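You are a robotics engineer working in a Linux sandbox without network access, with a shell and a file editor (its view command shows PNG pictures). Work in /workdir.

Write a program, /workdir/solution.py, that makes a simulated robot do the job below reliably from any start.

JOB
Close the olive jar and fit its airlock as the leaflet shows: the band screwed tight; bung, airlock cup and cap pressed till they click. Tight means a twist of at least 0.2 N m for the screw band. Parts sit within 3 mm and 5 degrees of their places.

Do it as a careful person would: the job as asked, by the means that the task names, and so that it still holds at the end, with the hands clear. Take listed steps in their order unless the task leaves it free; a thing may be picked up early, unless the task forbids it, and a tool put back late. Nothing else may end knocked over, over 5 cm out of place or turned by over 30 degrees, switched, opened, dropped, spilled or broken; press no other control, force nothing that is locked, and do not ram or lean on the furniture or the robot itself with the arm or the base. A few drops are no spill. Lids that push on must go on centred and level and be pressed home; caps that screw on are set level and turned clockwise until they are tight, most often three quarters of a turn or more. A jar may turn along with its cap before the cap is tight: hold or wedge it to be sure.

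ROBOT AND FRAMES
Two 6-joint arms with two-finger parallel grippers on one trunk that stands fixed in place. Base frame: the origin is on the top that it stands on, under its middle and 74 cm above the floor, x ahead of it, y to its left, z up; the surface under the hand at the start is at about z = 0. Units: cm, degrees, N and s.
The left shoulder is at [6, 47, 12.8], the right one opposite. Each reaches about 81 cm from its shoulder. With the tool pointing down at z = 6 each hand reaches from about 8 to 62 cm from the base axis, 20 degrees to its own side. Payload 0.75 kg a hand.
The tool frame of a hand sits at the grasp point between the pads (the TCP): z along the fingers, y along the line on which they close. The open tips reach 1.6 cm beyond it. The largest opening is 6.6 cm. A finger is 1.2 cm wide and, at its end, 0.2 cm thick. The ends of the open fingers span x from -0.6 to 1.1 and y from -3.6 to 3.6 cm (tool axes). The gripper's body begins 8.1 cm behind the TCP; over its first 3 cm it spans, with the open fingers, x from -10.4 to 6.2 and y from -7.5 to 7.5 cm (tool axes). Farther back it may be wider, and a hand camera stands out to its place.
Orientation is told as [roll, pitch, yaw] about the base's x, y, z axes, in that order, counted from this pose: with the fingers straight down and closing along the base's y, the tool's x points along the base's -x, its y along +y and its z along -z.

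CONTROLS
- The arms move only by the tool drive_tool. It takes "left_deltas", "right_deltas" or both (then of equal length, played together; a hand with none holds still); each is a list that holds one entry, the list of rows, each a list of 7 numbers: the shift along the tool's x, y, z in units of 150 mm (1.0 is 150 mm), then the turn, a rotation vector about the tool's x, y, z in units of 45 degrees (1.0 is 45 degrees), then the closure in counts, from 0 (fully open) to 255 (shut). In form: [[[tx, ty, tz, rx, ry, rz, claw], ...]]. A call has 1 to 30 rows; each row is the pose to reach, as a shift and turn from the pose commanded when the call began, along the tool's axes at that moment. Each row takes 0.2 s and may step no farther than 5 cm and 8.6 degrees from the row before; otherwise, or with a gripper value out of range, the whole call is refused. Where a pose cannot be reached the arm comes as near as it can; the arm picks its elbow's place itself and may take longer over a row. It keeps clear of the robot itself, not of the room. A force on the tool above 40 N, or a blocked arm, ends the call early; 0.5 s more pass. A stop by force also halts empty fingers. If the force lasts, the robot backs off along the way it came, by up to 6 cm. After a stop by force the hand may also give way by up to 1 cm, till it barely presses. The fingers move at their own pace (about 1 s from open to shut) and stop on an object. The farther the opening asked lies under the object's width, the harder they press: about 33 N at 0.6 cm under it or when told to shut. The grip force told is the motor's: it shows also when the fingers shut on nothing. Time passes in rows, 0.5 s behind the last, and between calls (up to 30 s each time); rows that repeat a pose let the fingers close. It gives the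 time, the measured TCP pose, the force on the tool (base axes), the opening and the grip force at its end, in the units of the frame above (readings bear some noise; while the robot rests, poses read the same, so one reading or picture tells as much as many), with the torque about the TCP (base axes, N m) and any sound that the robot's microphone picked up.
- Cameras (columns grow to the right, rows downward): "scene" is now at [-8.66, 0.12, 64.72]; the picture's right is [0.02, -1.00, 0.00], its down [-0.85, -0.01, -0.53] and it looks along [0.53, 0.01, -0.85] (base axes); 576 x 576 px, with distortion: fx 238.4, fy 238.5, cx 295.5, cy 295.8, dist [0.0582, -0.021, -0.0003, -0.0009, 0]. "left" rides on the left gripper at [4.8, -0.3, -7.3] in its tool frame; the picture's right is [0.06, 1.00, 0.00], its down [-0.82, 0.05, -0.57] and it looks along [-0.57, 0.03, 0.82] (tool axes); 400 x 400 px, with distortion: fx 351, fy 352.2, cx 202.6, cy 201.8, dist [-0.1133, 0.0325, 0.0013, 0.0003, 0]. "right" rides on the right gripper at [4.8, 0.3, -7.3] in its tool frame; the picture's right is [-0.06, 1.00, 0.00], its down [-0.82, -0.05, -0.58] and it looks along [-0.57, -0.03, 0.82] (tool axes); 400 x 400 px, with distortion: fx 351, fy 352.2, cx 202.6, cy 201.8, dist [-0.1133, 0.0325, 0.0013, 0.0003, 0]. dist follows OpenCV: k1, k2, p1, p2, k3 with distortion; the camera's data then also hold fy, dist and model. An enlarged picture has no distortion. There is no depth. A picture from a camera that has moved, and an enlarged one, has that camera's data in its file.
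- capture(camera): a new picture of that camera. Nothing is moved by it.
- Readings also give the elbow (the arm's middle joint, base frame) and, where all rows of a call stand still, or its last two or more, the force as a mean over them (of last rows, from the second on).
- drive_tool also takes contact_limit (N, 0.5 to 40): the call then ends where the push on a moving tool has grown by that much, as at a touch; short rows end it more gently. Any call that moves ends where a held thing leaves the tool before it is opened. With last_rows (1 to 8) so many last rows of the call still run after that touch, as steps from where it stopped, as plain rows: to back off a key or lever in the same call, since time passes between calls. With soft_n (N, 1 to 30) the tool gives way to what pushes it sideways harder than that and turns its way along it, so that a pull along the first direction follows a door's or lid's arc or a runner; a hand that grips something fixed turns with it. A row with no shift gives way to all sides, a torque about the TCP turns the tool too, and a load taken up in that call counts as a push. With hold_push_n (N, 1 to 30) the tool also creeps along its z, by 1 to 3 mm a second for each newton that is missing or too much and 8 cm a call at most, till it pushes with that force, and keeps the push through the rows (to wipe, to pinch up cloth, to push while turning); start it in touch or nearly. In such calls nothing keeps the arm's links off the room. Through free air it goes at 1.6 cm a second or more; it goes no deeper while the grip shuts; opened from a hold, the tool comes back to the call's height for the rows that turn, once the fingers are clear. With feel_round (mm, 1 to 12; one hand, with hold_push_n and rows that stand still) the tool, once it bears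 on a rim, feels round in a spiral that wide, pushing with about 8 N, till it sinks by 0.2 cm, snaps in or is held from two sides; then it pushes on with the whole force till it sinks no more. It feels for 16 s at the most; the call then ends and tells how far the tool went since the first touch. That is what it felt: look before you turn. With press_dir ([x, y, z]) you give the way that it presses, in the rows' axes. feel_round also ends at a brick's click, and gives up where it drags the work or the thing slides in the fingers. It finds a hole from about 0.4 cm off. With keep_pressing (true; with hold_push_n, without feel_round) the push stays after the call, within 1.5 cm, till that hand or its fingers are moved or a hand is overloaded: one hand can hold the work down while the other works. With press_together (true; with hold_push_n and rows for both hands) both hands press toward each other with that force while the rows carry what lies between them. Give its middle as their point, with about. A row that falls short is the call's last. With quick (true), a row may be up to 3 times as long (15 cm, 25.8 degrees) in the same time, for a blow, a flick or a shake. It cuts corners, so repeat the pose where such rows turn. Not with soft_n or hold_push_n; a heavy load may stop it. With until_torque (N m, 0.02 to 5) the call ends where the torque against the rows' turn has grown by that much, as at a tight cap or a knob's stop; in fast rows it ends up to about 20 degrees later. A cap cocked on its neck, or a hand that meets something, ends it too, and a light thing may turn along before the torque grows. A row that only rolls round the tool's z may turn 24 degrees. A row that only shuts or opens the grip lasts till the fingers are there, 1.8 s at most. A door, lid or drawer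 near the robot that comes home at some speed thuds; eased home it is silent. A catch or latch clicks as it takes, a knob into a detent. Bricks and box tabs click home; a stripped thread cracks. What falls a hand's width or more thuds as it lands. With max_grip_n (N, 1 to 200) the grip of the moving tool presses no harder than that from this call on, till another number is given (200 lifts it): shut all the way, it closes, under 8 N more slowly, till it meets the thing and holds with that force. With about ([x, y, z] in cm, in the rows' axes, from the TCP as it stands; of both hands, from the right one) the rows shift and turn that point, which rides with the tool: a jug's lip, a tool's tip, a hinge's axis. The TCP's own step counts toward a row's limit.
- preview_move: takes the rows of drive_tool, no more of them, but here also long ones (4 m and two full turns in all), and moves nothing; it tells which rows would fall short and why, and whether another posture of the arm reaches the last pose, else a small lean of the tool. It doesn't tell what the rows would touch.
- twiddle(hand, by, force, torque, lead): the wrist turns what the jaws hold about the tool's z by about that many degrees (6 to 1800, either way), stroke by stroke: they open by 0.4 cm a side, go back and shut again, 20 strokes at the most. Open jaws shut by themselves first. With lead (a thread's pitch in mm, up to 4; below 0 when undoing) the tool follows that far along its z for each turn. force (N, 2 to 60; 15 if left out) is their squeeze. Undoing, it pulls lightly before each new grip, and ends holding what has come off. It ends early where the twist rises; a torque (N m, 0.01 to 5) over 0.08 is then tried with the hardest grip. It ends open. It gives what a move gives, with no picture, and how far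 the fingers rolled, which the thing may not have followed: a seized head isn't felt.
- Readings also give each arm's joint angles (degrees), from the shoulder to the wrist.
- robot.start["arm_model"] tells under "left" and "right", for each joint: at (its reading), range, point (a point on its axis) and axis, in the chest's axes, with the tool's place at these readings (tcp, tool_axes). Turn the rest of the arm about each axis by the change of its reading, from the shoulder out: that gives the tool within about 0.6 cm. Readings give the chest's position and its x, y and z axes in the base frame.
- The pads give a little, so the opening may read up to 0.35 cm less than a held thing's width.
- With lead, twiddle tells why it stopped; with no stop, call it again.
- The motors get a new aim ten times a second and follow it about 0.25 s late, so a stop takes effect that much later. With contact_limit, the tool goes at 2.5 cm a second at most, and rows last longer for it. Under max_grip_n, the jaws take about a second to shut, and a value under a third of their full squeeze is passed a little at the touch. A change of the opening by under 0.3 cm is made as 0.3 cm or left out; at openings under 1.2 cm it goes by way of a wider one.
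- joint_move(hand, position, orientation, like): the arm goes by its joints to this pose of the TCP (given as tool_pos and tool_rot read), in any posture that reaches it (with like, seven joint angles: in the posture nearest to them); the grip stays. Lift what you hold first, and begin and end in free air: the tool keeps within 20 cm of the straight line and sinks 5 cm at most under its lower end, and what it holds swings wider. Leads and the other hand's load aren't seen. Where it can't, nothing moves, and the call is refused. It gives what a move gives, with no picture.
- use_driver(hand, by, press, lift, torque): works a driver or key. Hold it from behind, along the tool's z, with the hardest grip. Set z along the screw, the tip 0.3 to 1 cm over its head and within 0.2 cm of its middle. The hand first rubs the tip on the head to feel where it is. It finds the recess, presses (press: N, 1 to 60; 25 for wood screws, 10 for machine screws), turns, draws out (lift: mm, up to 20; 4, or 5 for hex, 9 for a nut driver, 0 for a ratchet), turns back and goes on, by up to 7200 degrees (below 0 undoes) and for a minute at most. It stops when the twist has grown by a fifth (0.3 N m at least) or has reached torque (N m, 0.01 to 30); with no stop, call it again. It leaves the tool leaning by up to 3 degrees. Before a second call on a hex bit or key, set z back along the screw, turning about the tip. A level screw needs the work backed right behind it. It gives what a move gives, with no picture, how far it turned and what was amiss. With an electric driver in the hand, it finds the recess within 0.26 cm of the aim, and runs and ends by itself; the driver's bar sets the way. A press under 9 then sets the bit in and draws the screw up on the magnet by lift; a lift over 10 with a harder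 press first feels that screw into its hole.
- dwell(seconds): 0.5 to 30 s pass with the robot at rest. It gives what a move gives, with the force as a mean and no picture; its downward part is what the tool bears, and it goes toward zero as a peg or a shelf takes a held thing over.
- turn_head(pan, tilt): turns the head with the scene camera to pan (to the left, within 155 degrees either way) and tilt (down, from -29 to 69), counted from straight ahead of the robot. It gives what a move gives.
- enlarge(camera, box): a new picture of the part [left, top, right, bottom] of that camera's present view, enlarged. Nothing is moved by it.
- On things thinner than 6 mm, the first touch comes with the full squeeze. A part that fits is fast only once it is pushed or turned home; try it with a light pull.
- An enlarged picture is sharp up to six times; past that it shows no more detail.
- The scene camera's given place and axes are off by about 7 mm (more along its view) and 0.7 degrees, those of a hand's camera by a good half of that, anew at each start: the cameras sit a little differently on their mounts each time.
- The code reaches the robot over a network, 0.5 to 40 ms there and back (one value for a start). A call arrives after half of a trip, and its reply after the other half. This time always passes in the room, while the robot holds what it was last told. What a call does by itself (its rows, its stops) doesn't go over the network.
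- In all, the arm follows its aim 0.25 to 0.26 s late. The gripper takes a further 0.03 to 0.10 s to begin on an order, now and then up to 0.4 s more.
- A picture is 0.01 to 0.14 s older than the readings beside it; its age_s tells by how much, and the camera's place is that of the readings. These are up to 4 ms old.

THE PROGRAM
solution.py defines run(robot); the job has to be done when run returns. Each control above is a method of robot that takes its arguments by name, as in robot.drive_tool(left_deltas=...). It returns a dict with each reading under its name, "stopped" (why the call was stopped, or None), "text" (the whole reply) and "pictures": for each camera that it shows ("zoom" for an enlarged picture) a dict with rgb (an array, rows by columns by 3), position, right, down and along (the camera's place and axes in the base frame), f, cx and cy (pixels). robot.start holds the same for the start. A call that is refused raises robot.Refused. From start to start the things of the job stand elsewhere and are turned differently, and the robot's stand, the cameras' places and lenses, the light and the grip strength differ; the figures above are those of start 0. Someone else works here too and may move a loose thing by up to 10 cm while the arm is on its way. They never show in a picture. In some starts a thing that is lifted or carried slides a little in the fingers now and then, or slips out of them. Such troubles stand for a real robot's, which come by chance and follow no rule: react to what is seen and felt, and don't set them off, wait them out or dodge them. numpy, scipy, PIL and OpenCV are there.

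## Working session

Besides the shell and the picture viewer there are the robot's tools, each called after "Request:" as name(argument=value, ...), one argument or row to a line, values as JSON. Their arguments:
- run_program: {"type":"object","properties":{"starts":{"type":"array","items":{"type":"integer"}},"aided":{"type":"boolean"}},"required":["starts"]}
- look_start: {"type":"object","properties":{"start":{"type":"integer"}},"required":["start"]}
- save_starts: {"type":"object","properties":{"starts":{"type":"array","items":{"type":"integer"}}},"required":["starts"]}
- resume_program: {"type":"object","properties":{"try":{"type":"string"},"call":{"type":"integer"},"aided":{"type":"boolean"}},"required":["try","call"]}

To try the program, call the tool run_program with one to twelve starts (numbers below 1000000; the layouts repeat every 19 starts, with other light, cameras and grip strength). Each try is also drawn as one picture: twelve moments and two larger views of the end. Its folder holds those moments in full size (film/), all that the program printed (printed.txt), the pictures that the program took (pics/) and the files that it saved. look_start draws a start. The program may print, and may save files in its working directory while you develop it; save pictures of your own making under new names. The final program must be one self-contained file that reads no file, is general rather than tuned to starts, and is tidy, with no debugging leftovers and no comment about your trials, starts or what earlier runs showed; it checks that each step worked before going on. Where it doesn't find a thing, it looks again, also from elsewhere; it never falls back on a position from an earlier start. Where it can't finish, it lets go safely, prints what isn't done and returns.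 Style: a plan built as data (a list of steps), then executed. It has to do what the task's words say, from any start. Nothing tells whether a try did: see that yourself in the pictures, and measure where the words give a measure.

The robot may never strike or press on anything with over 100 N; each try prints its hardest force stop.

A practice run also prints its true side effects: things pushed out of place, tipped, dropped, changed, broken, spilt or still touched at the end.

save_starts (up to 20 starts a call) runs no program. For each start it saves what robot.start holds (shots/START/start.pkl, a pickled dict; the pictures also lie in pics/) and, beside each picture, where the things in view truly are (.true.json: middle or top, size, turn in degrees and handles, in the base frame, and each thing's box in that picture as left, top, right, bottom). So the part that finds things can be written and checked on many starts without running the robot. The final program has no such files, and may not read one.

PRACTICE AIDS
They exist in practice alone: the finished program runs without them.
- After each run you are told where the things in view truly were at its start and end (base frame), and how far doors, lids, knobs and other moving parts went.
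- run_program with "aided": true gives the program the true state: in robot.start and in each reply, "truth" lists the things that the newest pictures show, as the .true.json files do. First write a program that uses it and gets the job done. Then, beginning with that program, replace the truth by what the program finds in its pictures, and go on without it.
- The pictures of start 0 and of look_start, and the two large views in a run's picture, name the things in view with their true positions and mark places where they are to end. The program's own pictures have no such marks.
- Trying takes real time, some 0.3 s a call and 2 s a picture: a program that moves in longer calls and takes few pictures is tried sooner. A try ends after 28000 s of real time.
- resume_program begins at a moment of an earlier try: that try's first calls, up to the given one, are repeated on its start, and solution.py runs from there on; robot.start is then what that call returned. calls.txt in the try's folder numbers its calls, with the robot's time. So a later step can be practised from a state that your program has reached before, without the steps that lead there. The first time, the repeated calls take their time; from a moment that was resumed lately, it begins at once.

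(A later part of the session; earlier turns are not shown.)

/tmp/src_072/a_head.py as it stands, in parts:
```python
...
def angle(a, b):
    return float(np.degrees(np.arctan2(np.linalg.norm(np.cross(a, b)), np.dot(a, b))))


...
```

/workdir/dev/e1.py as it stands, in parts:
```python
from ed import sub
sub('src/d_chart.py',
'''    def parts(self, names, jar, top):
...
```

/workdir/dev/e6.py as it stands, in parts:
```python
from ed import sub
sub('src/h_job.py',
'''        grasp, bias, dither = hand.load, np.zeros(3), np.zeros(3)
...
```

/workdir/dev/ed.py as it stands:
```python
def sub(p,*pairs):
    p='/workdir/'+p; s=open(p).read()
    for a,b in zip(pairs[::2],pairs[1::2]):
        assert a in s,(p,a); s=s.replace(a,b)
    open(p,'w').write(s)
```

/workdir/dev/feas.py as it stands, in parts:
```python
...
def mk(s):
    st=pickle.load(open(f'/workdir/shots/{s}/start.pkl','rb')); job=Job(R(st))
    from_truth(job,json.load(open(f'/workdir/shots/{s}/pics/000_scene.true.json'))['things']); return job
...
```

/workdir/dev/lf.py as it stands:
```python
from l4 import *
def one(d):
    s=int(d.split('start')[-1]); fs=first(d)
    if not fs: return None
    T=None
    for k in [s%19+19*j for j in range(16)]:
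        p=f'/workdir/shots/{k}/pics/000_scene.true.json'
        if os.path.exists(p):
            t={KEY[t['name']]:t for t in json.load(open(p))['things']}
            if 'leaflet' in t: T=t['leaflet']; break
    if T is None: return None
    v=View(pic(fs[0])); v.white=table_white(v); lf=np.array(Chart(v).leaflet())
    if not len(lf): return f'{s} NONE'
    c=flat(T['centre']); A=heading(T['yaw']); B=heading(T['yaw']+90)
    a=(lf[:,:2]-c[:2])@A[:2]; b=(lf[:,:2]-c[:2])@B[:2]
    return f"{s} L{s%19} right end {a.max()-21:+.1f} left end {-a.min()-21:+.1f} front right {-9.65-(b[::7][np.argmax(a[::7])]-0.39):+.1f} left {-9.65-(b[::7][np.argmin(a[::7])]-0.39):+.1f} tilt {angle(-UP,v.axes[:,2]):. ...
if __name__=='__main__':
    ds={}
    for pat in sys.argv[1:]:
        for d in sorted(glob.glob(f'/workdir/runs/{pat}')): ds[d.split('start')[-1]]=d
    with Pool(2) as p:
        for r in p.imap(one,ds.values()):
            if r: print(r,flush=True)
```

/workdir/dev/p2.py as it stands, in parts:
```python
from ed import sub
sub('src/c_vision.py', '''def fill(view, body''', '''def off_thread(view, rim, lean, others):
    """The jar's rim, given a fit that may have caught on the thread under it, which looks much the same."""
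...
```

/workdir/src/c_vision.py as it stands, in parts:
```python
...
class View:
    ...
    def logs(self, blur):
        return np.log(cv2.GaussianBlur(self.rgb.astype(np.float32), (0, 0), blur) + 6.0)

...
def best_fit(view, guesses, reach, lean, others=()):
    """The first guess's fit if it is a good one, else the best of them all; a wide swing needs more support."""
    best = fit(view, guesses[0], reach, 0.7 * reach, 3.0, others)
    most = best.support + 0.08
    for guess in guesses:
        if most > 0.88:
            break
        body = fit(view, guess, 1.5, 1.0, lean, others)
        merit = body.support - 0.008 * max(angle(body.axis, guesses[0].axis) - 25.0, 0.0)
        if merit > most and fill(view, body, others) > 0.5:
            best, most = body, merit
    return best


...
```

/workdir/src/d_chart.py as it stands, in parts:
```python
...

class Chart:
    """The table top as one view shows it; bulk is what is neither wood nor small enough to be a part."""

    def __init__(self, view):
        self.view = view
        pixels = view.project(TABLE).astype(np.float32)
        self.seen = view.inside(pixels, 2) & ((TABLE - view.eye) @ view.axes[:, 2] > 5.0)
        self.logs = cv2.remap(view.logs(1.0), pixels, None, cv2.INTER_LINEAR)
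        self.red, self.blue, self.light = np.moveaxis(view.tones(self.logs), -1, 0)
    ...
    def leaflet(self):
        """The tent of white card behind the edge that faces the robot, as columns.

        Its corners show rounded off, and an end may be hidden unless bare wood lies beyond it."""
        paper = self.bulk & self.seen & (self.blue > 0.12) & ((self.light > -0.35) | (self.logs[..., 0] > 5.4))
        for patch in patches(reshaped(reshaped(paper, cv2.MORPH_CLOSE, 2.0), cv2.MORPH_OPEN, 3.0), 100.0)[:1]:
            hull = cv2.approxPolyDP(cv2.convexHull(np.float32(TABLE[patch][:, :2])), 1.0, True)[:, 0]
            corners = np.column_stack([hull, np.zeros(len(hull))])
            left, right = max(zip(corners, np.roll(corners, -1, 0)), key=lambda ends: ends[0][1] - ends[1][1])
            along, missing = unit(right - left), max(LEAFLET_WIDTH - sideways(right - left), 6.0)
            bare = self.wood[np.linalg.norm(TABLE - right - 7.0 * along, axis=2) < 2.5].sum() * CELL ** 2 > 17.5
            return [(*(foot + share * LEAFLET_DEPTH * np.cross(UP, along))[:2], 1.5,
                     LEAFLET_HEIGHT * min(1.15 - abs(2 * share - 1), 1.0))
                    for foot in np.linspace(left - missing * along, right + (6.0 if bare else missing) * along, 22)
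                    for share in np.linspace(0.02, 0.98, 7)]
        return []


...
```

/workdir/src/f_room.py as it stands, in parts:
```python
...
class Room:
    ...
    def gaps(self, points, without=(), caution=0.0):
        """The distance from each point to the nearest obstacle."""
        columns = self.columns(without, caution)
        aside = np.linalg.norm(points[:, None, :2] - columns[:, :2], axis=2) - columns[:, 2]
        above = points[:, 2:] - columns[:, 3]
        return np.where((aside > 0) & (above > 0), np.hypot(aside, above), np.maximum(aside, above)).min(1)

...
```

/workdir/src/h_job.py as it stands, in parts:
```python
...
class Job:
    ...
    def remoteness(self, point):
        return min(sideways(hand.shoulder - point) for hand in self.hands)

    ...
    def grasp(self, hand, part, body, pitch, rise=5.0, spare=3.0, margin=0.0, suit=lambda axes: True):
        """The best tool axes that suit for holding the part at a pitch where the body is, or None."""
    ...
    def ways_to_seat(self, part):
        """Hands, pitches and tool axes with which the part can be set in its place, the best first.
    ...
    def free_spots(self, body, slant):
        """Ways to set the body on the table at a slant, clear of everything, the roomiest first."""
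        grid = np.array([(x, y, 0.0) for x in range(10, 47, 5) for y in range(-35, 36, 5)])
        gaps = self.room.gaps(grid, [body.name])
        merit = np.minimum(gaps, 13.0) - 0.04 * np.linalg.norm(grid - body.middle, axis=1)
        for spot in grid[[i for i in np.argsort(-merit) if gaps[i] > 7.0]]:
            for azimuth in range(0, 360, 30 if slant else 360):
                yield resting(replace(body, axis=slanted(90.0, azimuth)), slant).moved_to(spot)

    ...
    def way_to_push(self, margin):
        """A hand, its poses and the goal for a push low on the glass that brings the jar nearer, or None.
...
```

```bash
cd /workdir/dev; python3 lf.py '0[4-7]*' > /tmp/lf_wide.txt; cd ..; cat > /tmp/p3.py <<'E'
from ed import sub
sub('src/d_chart.py',
'''        paper = self.bulk & self.seen & (self.blue > 0.12) & ((self.light > -0.35) | (self.logs[..., 0] > 5.4))
''','''        paper = self.bulk & self.seen & (self.blue > 0.12) & ((self.light > -0.35) | (self.logs[..., 0] > 5.4))
        paper &= spanned(self.wood)
''',
'''class Chart:''','''def spanned(mask):
    """The convex hull of a mask."""
    filled = np.zeros(mask.shape, np.uint8)
    if mask.any():
        cv2.fillConvexPoly(filled, cv2.convexHull(cv2.findNonZero(mask.astype(np.uint8))), 1)
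    return filled > 0


class Chart:''')
E
PYTHONPATH=dev python3 /tmp/p3.py; cd dev; python3 lf.py '0[4-7]*' > /tmp/lf_hull.txt; mv ../src /tmp/src_now; cp -r /tmp/src_072 ../src; python3 lf.py '0[4-7]*' > /tmp/lf_old.txt; rm -r ../src; mv /tmp/src_now ../src
python3 - <<'E'
import re,numpy as np
for n in('old','wide','hull'):
    L=open(f'/tmp/lf_{n}.txt').read().strip().split('\n'); A=np.array([[float(x) for x in re.findall(r'[+-]\d+\.\d',l)] for l in L if 'NONE' not in l])
    print(n,len(L),len(A)); print(np.percentile(A,[0,2,10,50,90,98,100],axis=0).round(1).T)
E
```

```text
old 105 105
[[-1.5 -0.5  0.4  1.9  3.1  4.3  9.3]
 [ 2.7  3.1  4.   5.3  7.9 12.7 15.1]
 [-3.1 -2.7 -2.  -0.4  0.7  1.2  1.4]
 [-3.6 -3.  -2.3 -0.8  0.6  1.3  1.9]]
wide 105 105
[[ -1.5  -1.2   0.3   1.9   3.2  84.4  86.9]
 [-26.  -24.7   4.    5.3   7.3   9.2   9.7]
 [-51.1 -32.5  -2.3  -0.5   0.7   1.2   1.4]
 [ -3.6  -3.1  -2.2  -0.8   0.7   2.5   3. ]]
hull 105 105
[[-1.5 -1.2  0.5  1.9  3.1  4.   4.9]
 [ 2.4  2.8  4.   5.2  7.2  8.1  9.7]
 [-3.9 -2.7 -2.  -0.4  0.7  1.2  1.4]
 [-3.6 -3.  -2.2 -0.8  0.6  1.2  1.9]]
```

```bash
cd /workdir; sed -n '/^\[105 177\] put lid/,/^\[215 /p' runs/072_start99/log.txt | cut -c1-180 | head -120; echo; sed -n '/^\[396 765\] put cup/,/^\[545 /p' runs/072_start99/log.txt | grep -E "GAUGE|align|press|TRUE|snap" | cut -c1-150 | head -70
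```

```text
[105 177] put lid
[105 177] relay
[105 177] take right lid
[108 199]   fit#47 lid moved [-1.45 -0.58  0.51] turn [ 0.01  2.5  -0.  ] at [37.87  9.21  0.52] sup 0.96 fill 0.99 
[110 202]   fit#48 lid moved [ 0.02 -0.08  0.06] turn [-0.1  -0.02 -0.  ] at [38.18  9.13  0.5 ] sup 0.97 fill 0.99 
[112 205]   fit#49 lid moved [-0.    0.01  0.01] turn [ 0.01 -0.01 -0.  ] at [38.18  9.15  0.52] sup 0.98 fill 0.99 
[116 209]   fit#50 lid moved [-0.11  0.05  0.01] turn [ 0.03  0.08 -0.  ] at [37.72  8.64  2.33] sup 0.97 fill 0.99 
[116 209] set_down right lid
[119 218] STOP stopped in row 7 (right hand): the force on the tool changed by as much as was asked; the commanded pose now lies on the row's line, as far along as the tool got
[121 221] relay
[121 221] TROUBLE no hand can bring the lid to a better place
[121 221] start_afresh 3
[129 251] SURVEY jar[25.66 11.52]s0:0.91 bung[15.91 -9.5 ]s0:0.99 float[ 13.37 -19.81]s0:0.98 lid[ 40.94 -35.2 ]s0:0.98 band[29.29 38.54]s0:0.96 cap[ 23.51 -32.36]s0:0.95 cup[ 36.0
[129 251] put lid
[129 251] relay
[129 251] take right lid
[131 285]   fit#54 lid moved [ 0.01 -0.17 -0.03] turn [-1.51 -0.11  0.  ] at [ 40.95 -35.4   -0.03] sup 0.96 fill 1.00 
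[133 288]   fit#55 lid moved [-0.    0.02  0.02] turn [-0.14  0.03 -0.  ] at [ 40.92 -35.11  -0.01] sup 0.97 fill 0.99 
[137 292]   fit#56 lid moved [-0.04  0.03  0.05] turn [ 0.15 -0.35 -0.  ] at [ 40.2  -35.27   3.43] sup 0.91 fill 0.96 
[137 292] set_down right lid
[141 306] STOP stopped in row 7 (right hand): the force on the tool changed by as much as was asked; the commanded pose now lies on the row's line, as far along as the tool got
[143 308] take left lid
[147 325]   fit#57 lid moved [0.8  1.17 0.15] turn [ 1.94  1.56 -0.  ] at [15.95  1.27  0.15] sup 0.85 fill 0.99 
[149 328]   fit#58 lid moved [-0.12  0.13  0.  ] turn [-0.12 -0.03 -0.  ] at [15.96  1.24  0.17] sup 0.94 fill 0.99 
[151 330]   fit#59 lid moved [-0.01 -0.02 -0.02] turn [ 0.05  0.   -0.  ] at [15.95  1.23  0.15] sup 0.93 fill 0.99 
[155 334]   fit#60 lid moved [-0.01  0.05  0.01] turn [-0.14  0.37  0.02] at [15.84  1.99  3.02] sup 0.95 fill 0.98 
[155 334] approach left lid
[157 338]    TRUE lid [-4.1  0.4 26.6] tilt 2
[157 338]   fit#61 lid moved [-0.01 -0.01  0.02] turn [-0.26 -0.27  0.  ] at [20.78 10.35 25.59] sup 0.85 fill 0.96 
[157 338]   fit#62 seal moved [ 0.35 -0.65  0.17] turn [-1.47 -1.11  0.  ] at [25.33  9.2   0.39] sup 0.96 fill 0.87 rel [-4.06  0.5   0.01]
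[157 338] align left lid
[160 343]    TRUE lid [-0.1 -0.1 19.6] tilt 0
[160 343]   fit#63 lid moved [-0.01 -0.   -0.02] turn [ 0.04  0.08 -0.  ] at [24.77  9.92 18.65] sup 0.84 fill 0.93 
[160 343]   fit#64 seal moved [ 0.06  0.25 -0.02] turn [-0.04 -0.16  0.  ] at [24.89 10.16  0.26] sup 0.96 fill 0.83 rel [-0.07 -0.25  0.  ]
[167 355]    TRUE lid [ 0.   0.2 18.5] tilt 1
[167 355]   fit#65 lid moved [-0.01 -0.03 -0.  ] turn [-0.11 -0.04 -0.  ] at [24.82 10.22 17.54] sup 0.80 fill 0.96 
[167 355]   fit#66 seal moved [-0.02  0.   -0.01] turn [-0.  0.  0.] at [24.81 10.18  0.25] sup 0.97 fill 0.67 rel [0.01 0.04 0.  ]
[168 357] bear 1.19 4.0 went [-0.04 -0.03 -1.33] F [0.7, -1.4, 13.9]
[169 357]    TRUE weight [-0.1  0.2 14.4] tilt 0; lid [-0.1  0.2 17.2] tilt 1
[169 357]   fit#67 lid moved [ 0.05 -0.01  0.04] turn [ 0.   -0.08  0.  ] at [24.83 10.18 16.25] sup 0.57 fill 0.99 rel [-0.09  0.03 -0.  ]
[169 357]   fit#68 lid moved [ 0.05 -0.01  0.04] turn [ 0.   -0.09  0.  ] at [24.83 10.18 16.25] sup 0.57 fill 0.99 rel [-0.1   0.03 -0.  ]
[169 357]   fit#69 lid moved [ 0.12 -0.13  0.04] turn [-11.3   -6.24  -0.03] at [24.83 10.18 16.25] sup 0.58 fill 0.99 rel [-0.06 -0.   -0.  ]
[169 357]   fit#70 lid moved [-0.29  0.5   0.15] turn [ 0.37  1.52 -0.27] at [24.64 10.36 16.42] sup 0.58 fill 0.98 rel [-1.2   2.94 -0.36]
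[169 357]   fit#71 lid moved [ 0.12 -0.22 -0.18] turn [-11.85  -5.67   0.33] at [24.63 10.43 16.08] sup 0.62 fill 0.99 rel [ 2.03 -3.2  -0.39]
[169 357]   fit#72 lid moved [-0.15  0.43 -0.52] turn [ 3.    2.47 -0.35] at [24.94 10.02 15.87] sup 0.66 fill 0.98 rel [-2.82  5.46 -1.18]
[169 357]   fit#73 lid moved [ 0.2  -0.37 -0.48] turn [ 0.96 -0.9  -1.04] at [24.45 10.83 16.08] sup 0.30 fill 0.99 rel [ 4.87 -9.83 -3.75]
[169 357]   fit#74 lid moved [-0.22  0.39 -1.03] turn [6.5  2.34 0.92] at [25.05  9.73 15.56] sup 0.48 fill 0.99 rel [-4.64  7.63 -2.53]
[169 357]   fit#75 seal moved [-0.17  0.15 -0.1 ] turn [-0.11 -0.03  0.  ] at [24.66 10.3   0.15] sup 0.43 fill 0.00 rel [ 0.3  -0.31  0.  ]
[169 357] GAUGE lid held [ 0.13 -0.16 -0.48] slant 22.4 sup 0.66 w 2.44
[171 362] TROUBLE the lid does not go into its place
[171 362] start_afresh 3
[174 364]    TRUE seal [ 0.   0.1 16.3] tilt 0; lid [-0.1  0.1 23.5] tilt 0
[174 364]   fit#76 lid moved [ 0.06 -0.25  0.42] turn [ 1.63 -2.61  1.19] at [25.01  9.76 22.51] sup 0.34 fill 0.92 
[174 364]   fit#77 lid moved [ 0.02 -0.14  0.63] turn [ 4.3  -0.77  1.02] at [24.93  9.91 22.7 ] sup 0.46 fill 0.92 
[174 364]   fit#78 lid moved [ 0.15 -0.41  0.43] turn [7.76 3.2  0.03] at [24.76 10.14 22.5 ] sup 0.83 fill 0.95 
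[174 364]   fit#79 lid moved [-0.14  0.22  0.51] turn [ 0.34 -1.83  1.21] at [25.01  9.8  22.73] sup 0.26 fill 0.87 
[174 364]   fit#80 lid moved [ 0.26 -0.59  0.32] turn [-3.59 -3.05 -0.02] at [24.76 10.14 22.5 ] sup 0.83 fill 0.95 
[174 364]   fit#81 lid moved [-0.4   0.63  0.8 ] turn [ 2.76 -0.8   2.15] at [24.95  9.88 23.19] sup 0.29 fill 0.85 
[174 364]   fit#82 lid moved [ 0.35 -0.77  0.16] turn [-15.78  -9.77  -0.09] at [24.75 10.14 22.5 ] sup 0.85 fill 0.95 
[174 364]   fit#83 lid moved [-0.34  0.41 -0.99] turn [ 1.31 -1.25  3.12] at [25.22  9.31 21.76] sup 0.35 fill 0.94 
[174 364] set_down left lid
[177 373] STOP stopped in row 7 (left hand): the force on the tool changed by as much as was asked; the commanded pose now lies on the row's line, as far along as the tool got
[184 379] SURVEY jar[25.65 11.53]s0:0.90 bung[15.91 -9.5 ]s0:0.99 float[ 13.37 -19.81]s0:0.98 band[29.29 38.54]s0:0.96 cap[ 23.51 -32.36]s0:0.95 lid[10.38 26.97]s0:0.95 cup[ 36.07 
[184 379] put lid
[184 379] take left lid
[186 404]   fit#87 lid moved [-1.38 -1.63  0.19] turn [-0.96  1.18  0.  ] at [ 8.98 25.32  0.19] sup 0.97 fill 0.98 
[188 406]   fit#88 lid moved [ 0.29 -0.31  0.07] turn [-0.05 -0.42 -0.  ] at [ 9.46 25.16  0.12] sup 0.93 fill 0.99 
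[190 408]   fit#89 lid moved [ 0.03  0.03 -0.  ] turn [ 0.02  0.03 -0.  ] at [ 9.46 25.2   0.12] sup 0.93 fill 0.99 
[192 410]   fit#90 lid moved [-0.02 -0.02  0.  ] turn [-0.02 -0.02  0.  ] at [ 9.44 25.18  0.12] sup 0.92 fill 0.99 
[196 414]   fit#91 lid moved [-0.09  0.1   0.05] turn [0.05 0.08 0.  ] at [ 9.17 25.85  4.09] sup 0.71 fill 0.99 
[196 414]   fit#92 lid moved [-0.09  0.1   0.05] turn [0.05 0.09 0.  ] at [ 9.17 25.85  4.09] sup 0.71 fill 0.99 
[196 414]   fit#93 lid moved [-0.22  0.03  0.04] turn [-5.81 11.62  0.39] at [ 9.18 25.85  4.09] sup 0.72 fill 0.99 
[196 414]   fit#94 lid moved [0.05 0.17 0.03] turn [  5.91 -11.43  -0.39] at [ 9.17 25.84  4.09] sup 0.71 fill 0.99 
[196 414]   fit#95 lid moved [-0.4  -0.05 -0.19] turn [-8.93 14.19 -0.27] at [ 9.31 25.88  3.91] sup 0.58 fill 0.99 
[196 414]   fit#96 lid moved [ 0.2   0.25 -0.  ] turn [  8.07 -15.6   -0.56] at [ 9.05 25.78  4.14] sup 0.42 fill 0.98 
[196 414]   fit#97 lid moved [ 1.25 -0.21 -0.03] turn [ 1.26 -8.17 -2.41] at [11.68 26.04  4.51] sup 0.28 fill 0.89 
[196 414]   fit#98 lid moved [0.7  0.49 0.43] turn [-2.4   1.46  1.3 ] at [ 8.94 25.65  4.94] sup 0.27 fill 0.98 
[196 414] approach left lid
[198 421]    TRUE lid [-3.8  0.2 26.7] tilt 2
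[198 421]   fit#99 lid moved [-0.01  0.04 -0.03] turn [0.12 0.03 0.  ] at [21.06 10.26 25.76] sup 0.87 fill 0.97 
[198 421]   fit#100 seal moved [0.13 0.04 0.15] turn [ 0.56 -0.62  0.  ] at [25.12 10.37  0.39] sup 0.95 fill 0.89 rel [-3.78  0.13  0.  ]
[198 421] align left lid
[201 426]    TRUE lid [-0.1  0.1 19.5] tilt 1
[201 426]   fit#101 lid moved [0.   0.01 0.  ] turn [-0.09  0.04 -0.  ] at [24.8  10.07 18.52] sup 0.84 fill 0.93 
[201 426]   fit#102 seal moved [ 0.02  0.15 -0.08] turn [ 0.24 -0.15  0.  ] at [24.88 10.32  0.27] sup 0.97 fill 0.81 rel [-0.03 -0.17  0.  ]
[208 438]    TRUE lid [-0.1  0.2 18.3] tilt 1
[208 438]   fit#103 lid moved [-0.01 -0.02 -0.02] turn [-0.03 -0.06  0.  ] at [24.78 10.17 17.3 ] sup 0.81 fill 0.97 
[208 438]   fit#104 seal moved [-0.02 -0.02 -0.04] turn [0. 0. 0.] at [24.8  10.2   0.23] sup 0.94 fill 0.65 rel [-0.03 -0.04  0.  ]
[209 440] bear 0.96 4.0 went [-0.02 -0.02 -1.07] F [0.9, -1.4, 13.4]
[210 440]    TRUE lid [-0.1  0.2 17.2] tilt 0
[210 440]   fit#105 lid moved [0.03 0.01 0.04] turn [0.08 0.25 0.  ] at [24.77 10.18 16.26] sup 0.68 fill 0.99 rel [ 0.15 -0.06 -0.  ]
[210 440]   fit#106 lid moved [0.03 0.01 0.04] turn [0.08 0.25 0.  ] at [24.77 10.18 16.26] sup 0.68 fill 0.99 rel [ 0.15 -0.07 -0.  ]
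[210 440]   fit#107 lid moved [ 0.11 -0.12  0.03] turn [-11.25  -6.     0.06] at [24.77 10.18 16.26] sup 0.72 fill 0.99 rel [ 0.17 -0.08 -0.  ]
[210 440]   fit#108 lid moved [-0.04  0.15  0.02] turn [11.42  6.51 -0.05] at [24.77 10.18 16.26] sup 0.65 fill 0.99 rel [ 0.15 -0.05 -0.  ]
[210 440]   fit#109 lid moved [ 0.15 -0.25 -0.13] turn [-14.04  -8.33  -0.24] at [24.67 10.35 16.17] sup 0.68 fill 0.99 rel [ 1.35 -2.63 -0.24]
[210 440]   fit#110 lid moved [-0.26  0.48 -0.44] turn [ 1.7   4.81 -1.63] at [24.77  9.99 15.94] sup 0.66 fill 0.98 rel [-1.88  5.83 -1.16]
[210 440]   fit#111 lid moved [ 0.27 -0.41 -0.43] turn [-1.67 -1.27 -0.26] at [24.48 10.74 16.18] sup 0.26 fill 0.99 rel [ 5.02 -9.22 -3.42]
[210 440]   fit#112 lid moved [-0.23  0.55 -1.07] turn [3.78 0.15 1.4 ] at [25.08  9.78 15.54] sup 0.50 fill 0.98 rel [-5.16  8.08 -2.98]
[210 440]   fit#113 seal moved [-0.12  0.11 -0.52] turn [-0.05 -0.01  0.  ] at [24.69 10.3  -0.29] sup 0.96 fill 0.00 rel [ 0.09 -0.13  0.  ]
[210 440] GAUGE lid held [-0.03 -0.02 -0.07] slant 0.5 sup 0.68 w 2.44
[213 445] in_place lid
[213 445] come_over lid
[215 447]   fit#114 lid moved [-0.01  0.01 -0.13] turn [ 0.42  0.38 -0.  ] at [24.78 10.22 16.2 ] sup 0.83 fill 0.99 rel [ 0.12 -0.13 -0.  ]

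[399 775]    TRUE seal [ 0.   0.2 16.3] tilt 0; bung [ 0.   0.1 18.4] tilt 0
[403 782]    TRUE weight [-0.2  0.2 14.4] tilt 0
[410 796]    TRUE lid [ 0.   0.1 17.2] tilt 0; cup [  1.3 -10.1  27. ] tilt 3
[410 796] align right cup
[412 799]    TRUE cup [-0.6 -1.6 23.8] tilt 0
[415 804]    TRUE band [ 0.   0.  16.2] tilt 0 yaw -143.0; cup [ 0.1  0.  23.7] tilt 0
[417 807]    TRUE cup [ 0.1  0.1 23.6] tilt 1
[419 810]    TRUE weight [-0.2  0.1 14.4] tilt 0; seal [ 0.   0.1 16.3] tilt 0; bung [ 0.   0.  18.4] tilt 0; cup [ 0.1  0.3 23.2] tilt 2; JAR [24.4, 
[419 810] GAUGE cup held [0.   0.12 1.82] slant 2.4 sup 0.81 w 3.47
[421 813] align right cup
[424 817]    TRUE cup [-0.8 -1.9 23.6] tilt 2; JAR [24.4, 10.5, 8.3, 7.0, 0]
[431 830]    TRUE seal [ 0.   0.2 16.3] tilt 0; bung [ 0.   0.1 18.4] tilt 0; cup [ 0.2  0.1 23.6] tilt 1
[438 846]    TRUE weight [-0.2  0.2 14.4] tilt 0; lid [ 0.   0.1 17.2] tilt 0; cup [-0.1  0.1 23.4] tilt 1
[445 859]    TRUE band [ 0.   0.  16.2] tilt 0 yaw -143.0; cup [ 0.   0.2 23.6] tilt 1
[452 873]    TRUE cup [ 0.2  0.2 23.6] tilt 1
[459 888]    TRUE cup [-0.1  0.1 23.6] tilt 1
[461 894]    TRUE weight [-0.2  0.1 14.4] tilt 0; seal [ 0.   0.1 16.3] tilt 0; lid [ 0.   0.  17.2] tilt 0; bung [ 0.   0.  18.4] tilt 0; cup [-0.1  
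[461 894] GAUGE cup held [-0.19  0.12  1.79] slant 1.3 sup 0.82 w 3.42
[463 896] align right cup
[466 900]    TRUE cup [-0.6 -2.  23.3] tilt 1
[472 912]    TRUE cup [ 0.2  0.  23.6] tilt 1
[475 916]    TRUE cup [ 0.1 -0.1 23.4] tilt 4
[480 928]    TRUE cup [ 0.  -0.1 23.4] tilt 1
[482 931]    TRUE cup [ 0.2 -0.1 23.8] tilt 1
[484 936]    TRUE band [ 0.   0.  16.2] tilt 0 yaw -143.0; cup [ 0.1  0.2 23.2] tilt 1
[484 936] GAUGE cup held [0.05 0.1  1.8 ] slant 1.5 sup 0.74 w 3.42
[486 941] align right cup
[489 945]    TRUE cup [-0.6 -2.  23.4] tilt 1
[496 962]    TRUE cup [ 0.   0.1 23.6] tilt 1
[498 964]    TRUE weight [-0.2  0.1 14.4] tilt 0; cup [ 0.   0.1 23.2] tilt 2
[498 964] GAUGE cup held [-0.01  0.21  1.78] slant 0.9 sup 0.76 w 3.42
[500 970] align right cup
[503 974]    TRUE seal [ 0.   0.1 16.3] tilt 0; cup [-0.6 -1.8 23.4] tilt 1
[510 989]    TRUE lid [ 0.   0.  17.2] tilt 0; bung [ 0.   0.  18.4] tilt 0; cup [ 0.1 -0.1 23.7] tilt 1
[512 994]    TRUE cup [ 0.  -0.1 21.6] tilt 1
[512 994] GAUGE cup held [-0.06  0.3   0.18] slant 3.8 sup 0.71 w 3.42
[518 1010]    TRUE cup [ 0.   0.  21.5] tilt 0
[522 1014]    TRUE band [ 0.   0.  16.2] tilt 0 yaw -143.0
[522 1014] GAUGE cup free [0.01 0.02 0.01] slant 0.2 sup 0.96 w 1.71
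[523 1017] press left 3.15 8.0
[535 1037] press left 3.15 11.5
[542 1048] TEXT heard: snap
```

```bash
cd /workdir/dev; cat feas.py | head -50; cat fe2.py
```

```text
from env import *
import multiprocessing as mp
exec(open('/workdir/dev/dbg.py').read().split('def from_truth')[1].split('def resumed')[0].join(['def from_truth','']))
class R:
    def __init__(s,st): s.start=st
def mk(s):
    st=pickle.load(open(f'/workdir/shots/{s}/start.pkl','rb')); job=Job(R(st))
    from_truth(job,json.load(open(f'/workdir/shots/{s}/pics/000_scene.true.json'))['things']); return job
def one(s):
    job=mk(s); 
    try: h,ax=job.way_to_screw(PARTS['band']); o=f"{h.side} tilt {angle(-UP,ax[:,2]):.0f}"
    except Trouble as e: o=str(e)
    return f"{s} jar {job.room.things['jar'].pos[:2]} screw {o}"
if __name__=='__main__':
    with mp.Pool(2) as p:
        for r in p.imap(one,range(19)): print(r)
"""after an offline survey of stored runs: is there a push, a grasp and a way to seat each part?"""
from l4 import *
def one(d):
    s=int(d.split('start')[-1]); fs=first(d)
    if not fs: return None
    job=mk(s%19); job.room.things={}; job.room.stack_top=16.5
    queue=[pic(f) for f in fs]; job.link.picture=lambda *a: queue.pop(0); job.park=lambda h:None; job.hand_charts=lambda p:()
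    job.survey(); out=[]
    for h in job.hands:
        h.link.state[h.side+'_tool_pos']=list(h.home[0]); h.link.state[h.side+'_tool_rot']=list(Rotation.from_matrix(h.home[1]@TOOL_DOWN).as_euler('xyz',degrees=True))
    if job.remoteness(job.jar.pos)>JAR_RANGE:
        w=job.way_to_push()
        if w:
            try: job.room.route(w[0],w[0].reaching(w[1][0][0]+2*UP,w[1][0][1]))
            except Trouble: out.append('NOROUTE')
            out.append(f'push {w[0].side} {w[2][:2]-job.jar.pos[:2]}'); job.jar.pos=w[2]
        else: out.append('NOPUSH')
    for n in ORDER:
        p=PARTS[n]; b=job.room.things.get(n)
        if b is None: out.append('missing '+n); continue
        try:
            if not any(job.grasp(h,p,b,pi) is not None for h,pi,_ in job.ways_to_seat(p)):
                out.append(('relay ' if job.ways_to_lift(b,0) else 'STUCK ')+n)
        except Trouble as t: out.append('TROUBLE '+str(t))
        del job.room.things[n]; job.room.stack_top=max(job.room.stack_top,p.top)
    return f"L{s%19} {s} "+' | '.join(out)
if __name__=='__main__':
    ds={}
    for pat in sys.argv[1:]:
        for d in sorted(glob.glob(f'/workdir/runs/{pat}')): ds[d.split('start')[-1]]=d
    with Pool(2) as p:
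        for r in p.imap(one,ds.values()):
            if r: print(r,flush=True)
```

```bash
cd /workdir/dev; cat > wd.py <<'E'
"""how many spots serve for handing a part over, for each part of each layout"""
from feas import *
def one(s):
    job=mk(s); out=[]
    if job.remoteness(job.jar.pos)>JAR_RANGE:
        w=job.way_to_push(2.0) or job.way_to_push(0.0)
        if w: job.jar.pos=w[2]
    for n in ORDER:
        p=PARTS[n]; b=job.room.things.get(n)
        if b is None: continue
        takers=[w[:2] for w in job.ways_to_seat(p)[:6]]
        cnt=[]
        slant=SHAPES[n].rests[0]
        for H in job.hands:
            c=0
            for spot in job.free_spots(b,slant):
                if any(job.grasp(h,p,spot,pi,spare=4.5,margin=1.0) is not None for h,pi in takers):
                    if any(job.grasp(H,p,spot,pi+(0 if not slant else 90)*sg) is not None for pi in (0,10,20,30) for sg in ((1,-1) if slant else (1,))): c+=1
                if c>=4: break
            cnt.append(c)
        if min(cnt)<4: out.append(f"{n} {cnt} takers {[(h.side[0],pi) for h,pi in takers]}")
        del job.room.things[n]; job.room.stack_top=max(job.room.stack_top,p.top)
    return f"L{s} "+' | '.join(out)
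if __name__=='__main__':
    with mp.Pool(2) as p:
        for r in p.imap(one,[int(a) for a in sys.argv[1:]] or range(19)): print(r,flush=True)
E
timeout 570 python3 wd.py
```

```text
L0 
L1 weight [4, 3] takers [('l', 5), ('l', 10), ('l', 15), ('l', 0), ('l', 20), ('l', 25)]
L2 band [2, 4] takers [('r', 5), ('r', 0), ('r', 10), ('r', -10), ('r', -15), ('r', -20)]
L3 
L4 weight [4, 0] takers [('l', 5), ('l', 10), ('l', 15), ('l', 0), ('l', 20), ('l', 25)] | band [4, 1] takers [('l', 5), ('l', 0), ('l', 10), ('l', -10), ('l', -15), ('l', -20)]
L5 
L6 
L7 
L8 
L9 
L10 
L11 
L12 band [2, 4] takers [('r', 5), ('r', 0), ('r', 10), ('r', -10), ('r', -15), ('r', -20)]
L13 
L14 band [4, 0] takers [('l', 5), ('l', 0), ('l', 10), ('l', -10), ('l', -15), ('l', -20)]
L15 
L16 
L17 weight [4, 0] takers [('l', 5), ('l', 10), ('l', 15), ('l', 0), ('l', 20), ('l', 25)] | band [4, 1] takers [('l', 5), ('l', 0), ('l', 10), ('l', -10), ('l', -15), ('l', -20)]
L18 
```

```bash
cd /workdir; cat > /tmp/p4.py <<'E'
from ed import sub
sub('src/h_job.py',
'''for x in range(10, 47, 5) for y in range(-35, 36, 5)])''','''for x in range(9, 47, 3) for y in range(-36, 37, 3)])''',
'''if gaps[i] > 7.0]]''','''if gaps[i] > 5.5]]''')
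E
PYTHONPATH=dev python3 /tmp/p4.py; cd dev; time timeout 570 python3 wd.py 1 2 4 12 14 17
```

```text
L1 
L2 
L4 
L12 
L14 
L17 
real	5m54.277s
user	9m51.915s
sys	0m0.139s
```

```bash
cd /workdir; cat > /tmp/p5.py <<'E'
from ed import sub
sub('src/c_vision.py',
'''0.008 * max(angle(body.axis, guesses[0].axis) - 25.0, 0.0)''','''0.005 * max(angle(body.axis, guesses[0].axis) - 10.0, 0.0)''')
E
PYTHONPATH=dev python3 /tmp/p5.py; dev/mk.sh full.py
```

```text
(no output)
```

Request:
run_program(
  starts=[100,101,103,104,105,107,109,110,112,113,117,146],
  aided=true,
)

```text
start 100: the program ran to its end; ended at 862 s after 473 calls; force stops 0; side effects: none; picture: runs/074_start100/film.png
truly, at the start (base frame, cm): olive jar middle [16.9, 6.6, 8.3], turned -31.0 degrees; stoneware weight middle [40.6, 13.2, 1.3], turned 30.0 degrees; rubber seal middle [20.3, 27.2, 0.4], turned 82.0 degrees; lid with a hole middle [43.4, -3.9, 1.1], turned -56.0 degrees; airlock float middle [22.7, -12.2, 1.7], turned -126.0 degrees; screw band middle [39.2, 32.7, 0.9], turned 96.0 degrees; rubber bung middle [25.5, -5.7, 1.3], turned 70.0 degrees; airlock cup middle [3.8, -15.4, 1.8], turned 140.0 degrees; airlock cap middle [43.4, -22.5, 0.6], turned 39.0 degrees; airlock holder middle [30.5, -16.0, 1.1], turned -90.0 degrees; leaflet middle [61.4, 16.6, 13.3], turned -82.0 degrees
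truly, at the end (base frame, cm): olive jar middle [16.9, 6.7, 8.3], turned -32.0 degrees; stoneware weight middle [16.8, 6.7, 14.4], turned 3.0 degrees; lid with a hole middle [16.8, 6.8, 17.2], turned -27.0 degrees; screw band middle [16.9, 6.7, 16.2], turned -131.0 degrees; rubber bung middle [16.8, 6.8, 18.4], turned 48.0 degrees; airlock cup middle [16.8, 6.8, 21.4], turned -90.0 degrees; airlock cap middle [16.8, 6.8, 24.6], turned 81.0 degrees; airlock holder middle [30.5, -16.0, 1.1], turned -90.0 degrees
done

start 101: the program ran to its end; ended at 869 s after 470 calls; force stops 0; side effects: none; picture: runs/074_start101/film.png
truly, at the start (base frame, cm): olive jar middle [23.5, 3.2, 8.3], turned -113.0 degrees; stoneware weight middle [42.1, 39.9, 1.3], turned -113.0 degrees; rubber seal middle [11.3, 26.7, 0.4], turned -106.0 degrees; lid with a hole middle [32.7, 18.8, 1.1], turned 166.0 degrees; airlock float middle [41.6, -31.8, 1.7], turned -125.0 degrees; screw band middle [32.8, 35.4, 0.9], turned 73.0 degrees; rubber bung middle [11.9, 10.2, 1.3], turned -87.0 degrees; airlock cup middle [43.9, -12.2, 1.8], turned -148.0 degrees; airlock cap middle [38.1, -1.0, 0.6], turned -75.0 degrees; airlock holder middle [35.5, -11.0, 1.1], turned -90.0 degrees; leaflet middle [63.7, 22.3, 13.3], turned -81.0 degrees
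truly, at the end (base frame, cm): olive jar middle [23.6, 3.3, 8.3], turned -112.0 degrees; stoneware weight middle [23.5, 3.3, 14.4], turned -140.0 degrees; lid with a hole middle [23.6, 3.4, 17.2], turned 146.0 degrees; screw band middle [23.6, 3.3, 16.2], turned -155.0 degrees; rubber bung middle [23.6, 3.4, 18.4], turned -75.0 degrees; airlock cup middle [23.6, 3.4, 21.4], turned -103.0 degrees; airlock cap middle [23.6, 3.4, 24.6], turned -12.0 degrees
done

start 103: the program ran to its end; ended at 839 s after 432 calls; force stops 0; side effects: none; picture: runs/074_start103/film.png
truly, at the start (base frame, cm): olive jar middle [27.6, -8.0, 8.3], turned -98.0 degrees; stoneware weight middle [12.9, 2.6, 1.3], turned 97.0 degrees; rubber seal middle [38.6, 0.1, 0.4], turned -93.0 degrees; lid with a hole middle [14.3, 29.9, 1.1], turned -12.0 degrees; airlock float middle [26.2, -34.2, 1.7], turned 27.0 degrees; screw band middle [38.4, 15.5, 0.9], turned 5.0 degrees; rubber bung middle [37.5, -32.8, 1.3], turned 27.0 degrees; airlock cup middle [45.3, -8.3, 1.8], turned 167.0 degrees; airlock cap middle [18.8, -21.5, 0.6], turned -34.0 degrees; airlock holder middle [35.5, -21.0, 1.1], turned -90.0 degrees
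truly, at the end (base frame, cm): olive jar middle [27.4, -8.2, 8.3], turned -99.0 degrees; stoneware weight middle [27.4, -8.3, 14.4], turned 17.0 degrees; lid with a hole middle [27.6, -8.2, 17.2], turned -150.0 degrees; screw band middle [27.4, -8.2, 16.2], turned -86.0 degrees; rubber bung middle [27.6, -8.2, 18.4], turned 65.0 degrees; airlock cup middle [27.6, -8.2, 21.4], turned -135.0 degrees; airlock cap middle [27.6, -8.2, 24.6], turned -53.0 degrees; airlock holder middle [35.5, -21.0, 1.1], turned -90.0 degrees
done

start 104: the program ran to its end; ended at 936 s after 507 calls; force stops 0; side effects: none; picture: runs/074_start104/film.png
truly, at the start (base frame, cm): olive jar middle [30.5, 10.1, 8.3], turned 67.0 degrees; stoneware weight middle [7.1, 28.3, 1.3], turned -146.0 degrees; rubber seal middle [37.9, 44.1, 0.4], turned 174.0 degrees; lid with a hole middle [36.5, 34.3, 1.1], turned -101.0 degrees; airlock float middle [41.1, 2.3, 1.7], turned 166.0 degrees; screw band middle [21.4, 31.7, 0.9], turned -154.0 degrees; rubber bung middle [37.7, 21.2, 1.3], turned -176.0 degrees; airlock cup middle [19.3, -6.1, 1.8], turned 166.0 degrees; airlock cap middle [30.0, -27.2, 0.6], turned -10.0 degrees; airlock holder middle [30.5, -6.0, 1.1], turned -90.0 degrees; leaflet middle [59.9, 38.5, 13.3], turned -97.0 degrees
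truly, at the end (base frame, cm): olive jar middle [29.8, 11.0, 8.3], turned 54.0 degrees; stoneware weight middle [29.7, 11.1, 14.4], turned -98.0 degrees; rubber seal middle [29.7, 11.1, 16.3], turned 110.0 degrees; lid with a hole middle [29.7, 11.0, 17.2], turned -146.0 degrees; screw band middle [29.8, 11.0, 16.2], turned -17.0 degrees; rubber bung middle [29.7, 11.0, 18.4], turned -43.0 degrees; airlock cup middle [29.7, 11.0, 21.4], turned -120.0 degrees; airlock cap middle [29.7, 11.0, 24.6], turned 48.0 degrees; leaflet middle [59.9, 38.5, 13.3], turned -97.0 degrees
done

start 105: the program ran to its end; ended at 874 s after 435 calls; force stops 0; side effects: none; picture: runs/074_start105/film.png
truly, at the start (base frame, cm): olive jar middle [19.6, -4.5, 8.3], turned -38.0 degrees; stoneware weight middle [31.6, 6.3, 1.3], turned 93.0 degrees; rubber seal middle [37.8, -15.8, 0.4], turned 16.0 degrees; lid with a hole middle [7.3, -17.9, 1.1], turned 111.0 degrees; airlock float middle [32.7, -35.2, 1.7], turned 37.0 degrees; screw band middle [20.3, 24.1, 0.9], turned -84.0 degrees; rubber bung middle [13.8, -28.1, 1.3], turned -131.0 degrees; airlock cup middle [1.9, -32.0, 1.8], turned -53.0 degrees; airlock cap middle [24.1, -30.6, 0.6], turned 20.0 degrees; airlock holder middle [25.5, -21.0, 1.1], turned -90.0 degrees; leaflet middle [53.0, 23.1, 13.3], turned -83.0 degrees
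truly, at the end (base frame, cm): olive jar middle [19.6, -4.5, 8.3], turned -38.0 degrees; lid with a hole middle [19.5, -4.4, 17.2], turned 96.0 degrees; screw band middle [19.6, -4.5, 16.2], turned -85.0 degrees; rubber bung middle [19.5, -4.4, 18.4], turned -131.0 degrees; airlock cup middle [19.5, -4.4, 21.4], turned -154.0 degrees; airlock cap middle [19.5, -4.4, 24.6], turned 48.0 degrees; airlock holder middle [25.5, -21.0, 1.1], turned -90.0 degrees; leaflet middle [53.0, 23.1, 13.3], turned -83.0 degrees
put weight: the weight is not where it was expected
put cup: the right hand has lost what it held
done

start 107: the program ran to its end; ended at 771 s after 408 calls; force stops 0; side effects: none; picture: runs/074_start107/film.png
truly, at the start (base frame, cm): olive jar middle [17.8, -7.1, 8.3], turned 103.0 degrees; stoneware weight middle [37.3, 16.2, 1.3], turned 114.0 degrees; rubber seal middle [19.3, 27.6, 0.4], turned -94.0 degrees; lid with a hole middle [24.3, 7.6, 1.1], turned 14.0 degrees; airlock float middle [24.7, -32.5, 1.7], turned -137.0 degrees; screw band middle [32.4, 28.3, 0.9], turned -179.0 degrees; rubber bung middle [29.8, 17.8, 1.3], turned 160.0 degrees; airlock cup middle [46.5, -13.2, 1.8], turned -154.0 degrees; airlock cap middle [43.2, -2.9, 0.6], turned 141.0 degrees; airlock holder middle [35.5, -11.0, 1.1], turned -90.0 degrees; leaflet middle [61.5, 22.4, 13.3], turned -84.0 degrees
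truly, at the end (base frame, cm): olive jar middle [17.9, -7.5, 8.3], turned 99.0 degrees; lid with a hole middle [17.8, -7.5, 17.2], turned -1.0 degrees; screw band middle [17.9, -7.5, 16.2], turned 142.0 degrees; rubber bung middle [17.8, -7.5, 18.4], turned 126.0 degrees; airlock cup middle [17.8, -7.5, 21.4], turned -16.0 degrees; airlock cap middle [17.9, -7.5, 24.7], turned 162.0 degrees; airlock holder middle [35.5, -11.0, 1.1], turned -90.0 degrees
put band: the band does not lie in its place
done

start 109: the program ran to its end; ended at 1018 s after 513 calls; force stops 0; side effects: none; picture: runs/074_start109/film.png
truly, at the start (base frame, cm): olive jar middle [21.8, 5.1, 8.3], turned -43.0 degrees; stoneware weight middle [43.1, 28.3, 1.3], turned -103.0 degrees; rubber seal middle [4.0, 32.7, 0.4], turned 42.0 degrees; lid with a hole middle [8.6, 10.5, 1.1], turned 178.0 degrees; airlock float middle [27.6, -23.7, 1.7], turned 172.0 degrees; screw band middle [43.7, 12.1, 0.9], turned 83.0 degrees; rubber bung middle [35.5, 0.1, 1.3], turned -24.0 degrees; airlock cup middle [48.6, -7.0, 1.8], turned 79.0 degrees; airlock cap middle [14.0, -16.6, 0.6], turned 103.0 degrees; airlock holder middle [30.5, -11.0, 1.1], turned -90.0 degrees; leaflet middle [60.6, 23.8, 13.3], turned -87.0 degrees
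truly, at the end (base frame, cm): olive jar middle [21.9, 5.1, 8.3], turned -42.0 degrees; stoneware weight middle [21.9, 5.3, 14.4], turned -117.0 degrees; lid with a hole middle [21.9, 5.1, 17.2], turned -177.0 degrees; screw band middle [21.9, 5.1, 16.2], turned 158.0 degrees; rubber bung middle [21.9, 5.1, 18.4], turned 45.0 degrees; airlock cup middle [21.9, 5.1, 21.4], turned -99.0 degrees; airlock cap middle [21.9, 5.1, 24.6], turned 124.0 degrees; leaflet middle [60.6, 23.8, 13.3], turned -87.0 degrees
put band: the band does not lie in its place
put cap: the cap does not go into its place
done

start 110: the program ran to its end; ended at 959 s after 505 calls; force stops 0; side effects: none; picture: runs/074_start110/film.png
truly, at the start (base frame, cm): olive jar middle [30.4, -3.0, 8.3], turned -150.0 degrees; stoneware weight middle [17.9, 6.8, 1.3], turned 53.0 degrees; rubber seal middle [31.3, 9.9, 0.4], turned -83.0 degrees; lid with a hole middle [48.5, -15.5, 1.1], turned 140.0 degrees; airlock float middle [19.7, -14.2, 1.7], turned -104.0 degrees; screw band middle [15.2, 19.0, 0.9], turned 57.0 degrees; rubber bung middle [42.8, 6.6, 1.3], turned 146.0 degrees; airlock cup middle [28.8, -42.5, 1.8], turned -51.0 degrees; airlock cap middle [12.4, -11.8, 0.6], turned 42.0 degrees; airlock holder middle [35.5, -21.0, 1.1], turned -90.0 degrees
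truly, at the end (base frame, cm): olive jar middle [30.4, -3.0, 8.3], turned -150.0 degrees; stoneware weight middle [30.4, -2.8, 14.4], turned 5.0 degrees; lid with a hole middle [30.4, -3.0, 17.2], turned 165.0 degrees; screw band middle [30.4, -3.0, 16.2], turned 78.0 degrees; rubber bung middle [30.4, -3.0, 18.4], turned -177.0 degrees; airlock cup middle [30.4, -3.0, 21.4], turned -131.0 degrees; airlock cap middle [30.4, -3.0, 24.6], turned 22.0 degrees; airlock holder middle [35.5, -21.0, 1.1], turned -90.0 degrees
done

start 112: the program ran to its end; ended at 821 s after 449 calls; force stops 0; side effects: none; picture: runs/074_start112/film.png
truly, at the start (base frame, cm): olive jar middle [20.8, 10.0, 8.3], turned -83.0 degrees; stoneware weight middle [0.7, 9.9, 1.3], turned -145.0 degrees; rubber seal middle [20.4, 34.2, 0.4], turned 13.0 degrees; lid with a hole middle [44.3, 16.5, 1.1], turned -162.0 degrees; airlock float middle [27.8, -16.1, 1.7], turned 170.0 degrees; screw band middle [34.2, 12.5, 0.9], turned 12.0 degrees; rubber bung middle [42.8, 4.8, 1.3], turned 128.0 degrees; airlock cup middle [14.9, -13.7, 1.8], turned -88.0 degrees; airlock cap middle [34.5, 2.7, 0.6], turned -92.0 degrees; airlock holder middle [30.5, -6.0, 1.1], turned -90.0 degrees; leaflet middle [41.0, 52.0, 13.3], turned -104.0 degrees
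truly, at the end (base frame, cm): olive jar middle [20.8, 10.0, 8.3], turned -83.0 degrees; rubber seal middle [20.8, 9.9, 16.3], turned -130.0 degrees; lid with a hole middle [20.9, 9.9, 17.2], turned 87.0 degrees; screw band middle [20.8, 10.0, 16.2], turned 126.0 degrees; rubber bung middle [20.9, 9.9, 18.4], turned 108.0 degrees; airlock cup middle [20.9, 9.9, 21.4], turned -111.0 degrees; airlock cap middle [20.9, 9.9, 24.6], turned 5.0 degrees; leaflet middle [41.0, 52.0, 13.3], turned -104.0 degrees
done

start 113: the program ran to its end; ended at 761 s after 394 calls; force stops 0; side effects: none; picture: runs/074_start113/film.png
truly, at the start (base frame, cm): olive jar middle [23.5, 8.9, 8.3], turned -70.0 degrees; stoneware weight middle [35.7, 3.2, 1.3], turned 142.0 degrees; rubber seal middle [24.8, 24.4, 0.4], turned 44.0 degrees; lid with a hole middle [20.5, 43.9, 1.1], turned 96.0 degrees; airlock float middle [50.3, -15.1, 1.7], turned 168.0 degrees; screw band middle [33.1, 35.6, 0.9], turned 3.0 degrees; rubber bung middle [14.9, -22.6, 1.3], turned 126.0 degrees; airlock cup middle [35.6, 19.1, 1.8], turned 167.0 degrees; airlock cap middle [43.4, -16.1, 0.6], turned 16.0 degrees; airlock holder middle [30.5, -6.0, 1.1], turned -90.0 degrees; leaflet middle [55.3, 41.2, 13.3], turned -81.0 degrees
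truly, at the end (base frame, cm): olive jar middle [23.5, 9.0, 8.3], turned -69.0 degrees; lid with a hole middle [23.5, 8.9, 17.2], turned 167.0 degrees; screw band middle [23.5, 9.0, 16.2], turned 142.0 degrees; airlock cup middle [23.5, 8.9, 21.4], turned 116.0 degrees; airlock cap middle [23.5, 8.9, 24.6], turned 69.0 degrees; leaflet middle [55.3, 41.2, 13.3], turned -81.0 degrees
done

start 117: the program ran to its end; ended at 806 s after 428 calls; force stops 0; side effects: none; picture: runs/074_start117/film.png
truly, at the start (base frame, cm): olive jar middle [30.0, 2.2, 8.3], turned 95.0 degrees; stoneware weight middle [27.4, 18.5, 1.3], turned -40.0 degrees; rubber seal middle [18.6, 24.5, 0.4], turned 110.0 degrees; lid with a hole middle [10.9, 8.9, 1.1], turned 177.0 degrees; airlock float middle [17.8, 3.7, 1.7], turned -43.0 degrees; screw band middle [22.5, 35.8, 0.9], turned -10.0 degrees; rubber bung middle [23.0, -27.5, 1.3], turned 99.0 degrees; airlock cup middle [7.6, -15.1, 1.8], turned 94.0 degrees; airlock cap middle [23.4, -20.8, 0.6], turned -115.0 degrees; airlock holder middle [20.5, -11.0, 1.1], turned -90.0 degrees; leaflet middle [47.2, 36.7, 13.3], turned -103.0 degrees
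truly, at the end (base frame, cm): olive jar middle [30.0, 2.2, 8.3], turned 95.0 degrees; stoneware weight middle [29.8, 2.3, 14.4], turned -67.0 degrees; lid with a hole middle [29.9, 2.3, 17.2], turned -163.0 degrees; airlock float middle [29.9, 2.2, 22.1], turned -141.0 degrees; screw band middle [30.0, 2.2, 16.2], turned 129.0 degrees; rubber bung middle [29.9, 2.3, 18.4], turned 121.0 degrees; airlock cup middle [29.9, 2.3, 21.4], turned -140.0 degrees; airlock cap middle [29.9, 2.3, 24.7], turned 149.0 degrees; leaflet middle [47.2, 36.7, 13.3], turned -103.0 degrees
put cup: the cup is not where it was expected
done

start 146: the program ran to its end; ended at 1152 s after 543 calls; force stops 0; side effects: none; picture: runs/074_start146/film.png
truly, at the start (base frame, cm): olive jar middle [41.7, 5.1, 8.3], turned 17.0 degrees; stoneware weight middle [19.9, -7.4, 1.3], turned 83.0 degrees; rubber seal middle [41.8, 19.4, 0.4], turned -33.0 degrees; lid with a hole middle [26.1, 1.3, 1.1], turned 16.0 degrees; airlock float middle [35.9, -22.2, 1.7], turned -161.0 degrees; screw band middle [31.1, 40.0, 0.9], turned -33.0 degrees; rubber bung middle [54.0, -20.7, 1.3], turned -98.0 degrees; airlock cup middle [26.4, 15.6, 1.8], turned 99.0 degrees; airlock cap middle [16.1, -23.5, 0.6], turned -17.0 degrees; airlock holder middle [35.5, -11.0, 1.1], turned -90.0 degrees; leaflet middle [61.6, 30.4, 13.3], turned -92.0 degrees
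truly, at the end (base frame, cm): olive jar middle [40.2, 5.7, 8.3], turned 6.0 degrees; stoneware weight middle [40.1, 5.9, 14.4], turned 100.0 degrees; rubber seal middle [40.2, 5.6, 16.3], turned -55.0 degrees; lid with a hole middle [40.3, 5.7, 17.2], turned 5.0 degrees; screw band middle [40.2, 5.7, 16.2], turned -96.0 degrees; rubber bung middle [40.3, 5.7, 18.4], turned -26.0 degrees; airlock cup middle [40.3, 5.7, 21.4], turned 92.0 degrees; airlock cap middle [40.3, 5.7, 24.6], turned 30.0 degrees; leaflet middle [61.6, 30.4, 13.3], turned -92.0 degrees
put bung: the bung does not go into its place
put cup: the cup is not where it was expected
done
```

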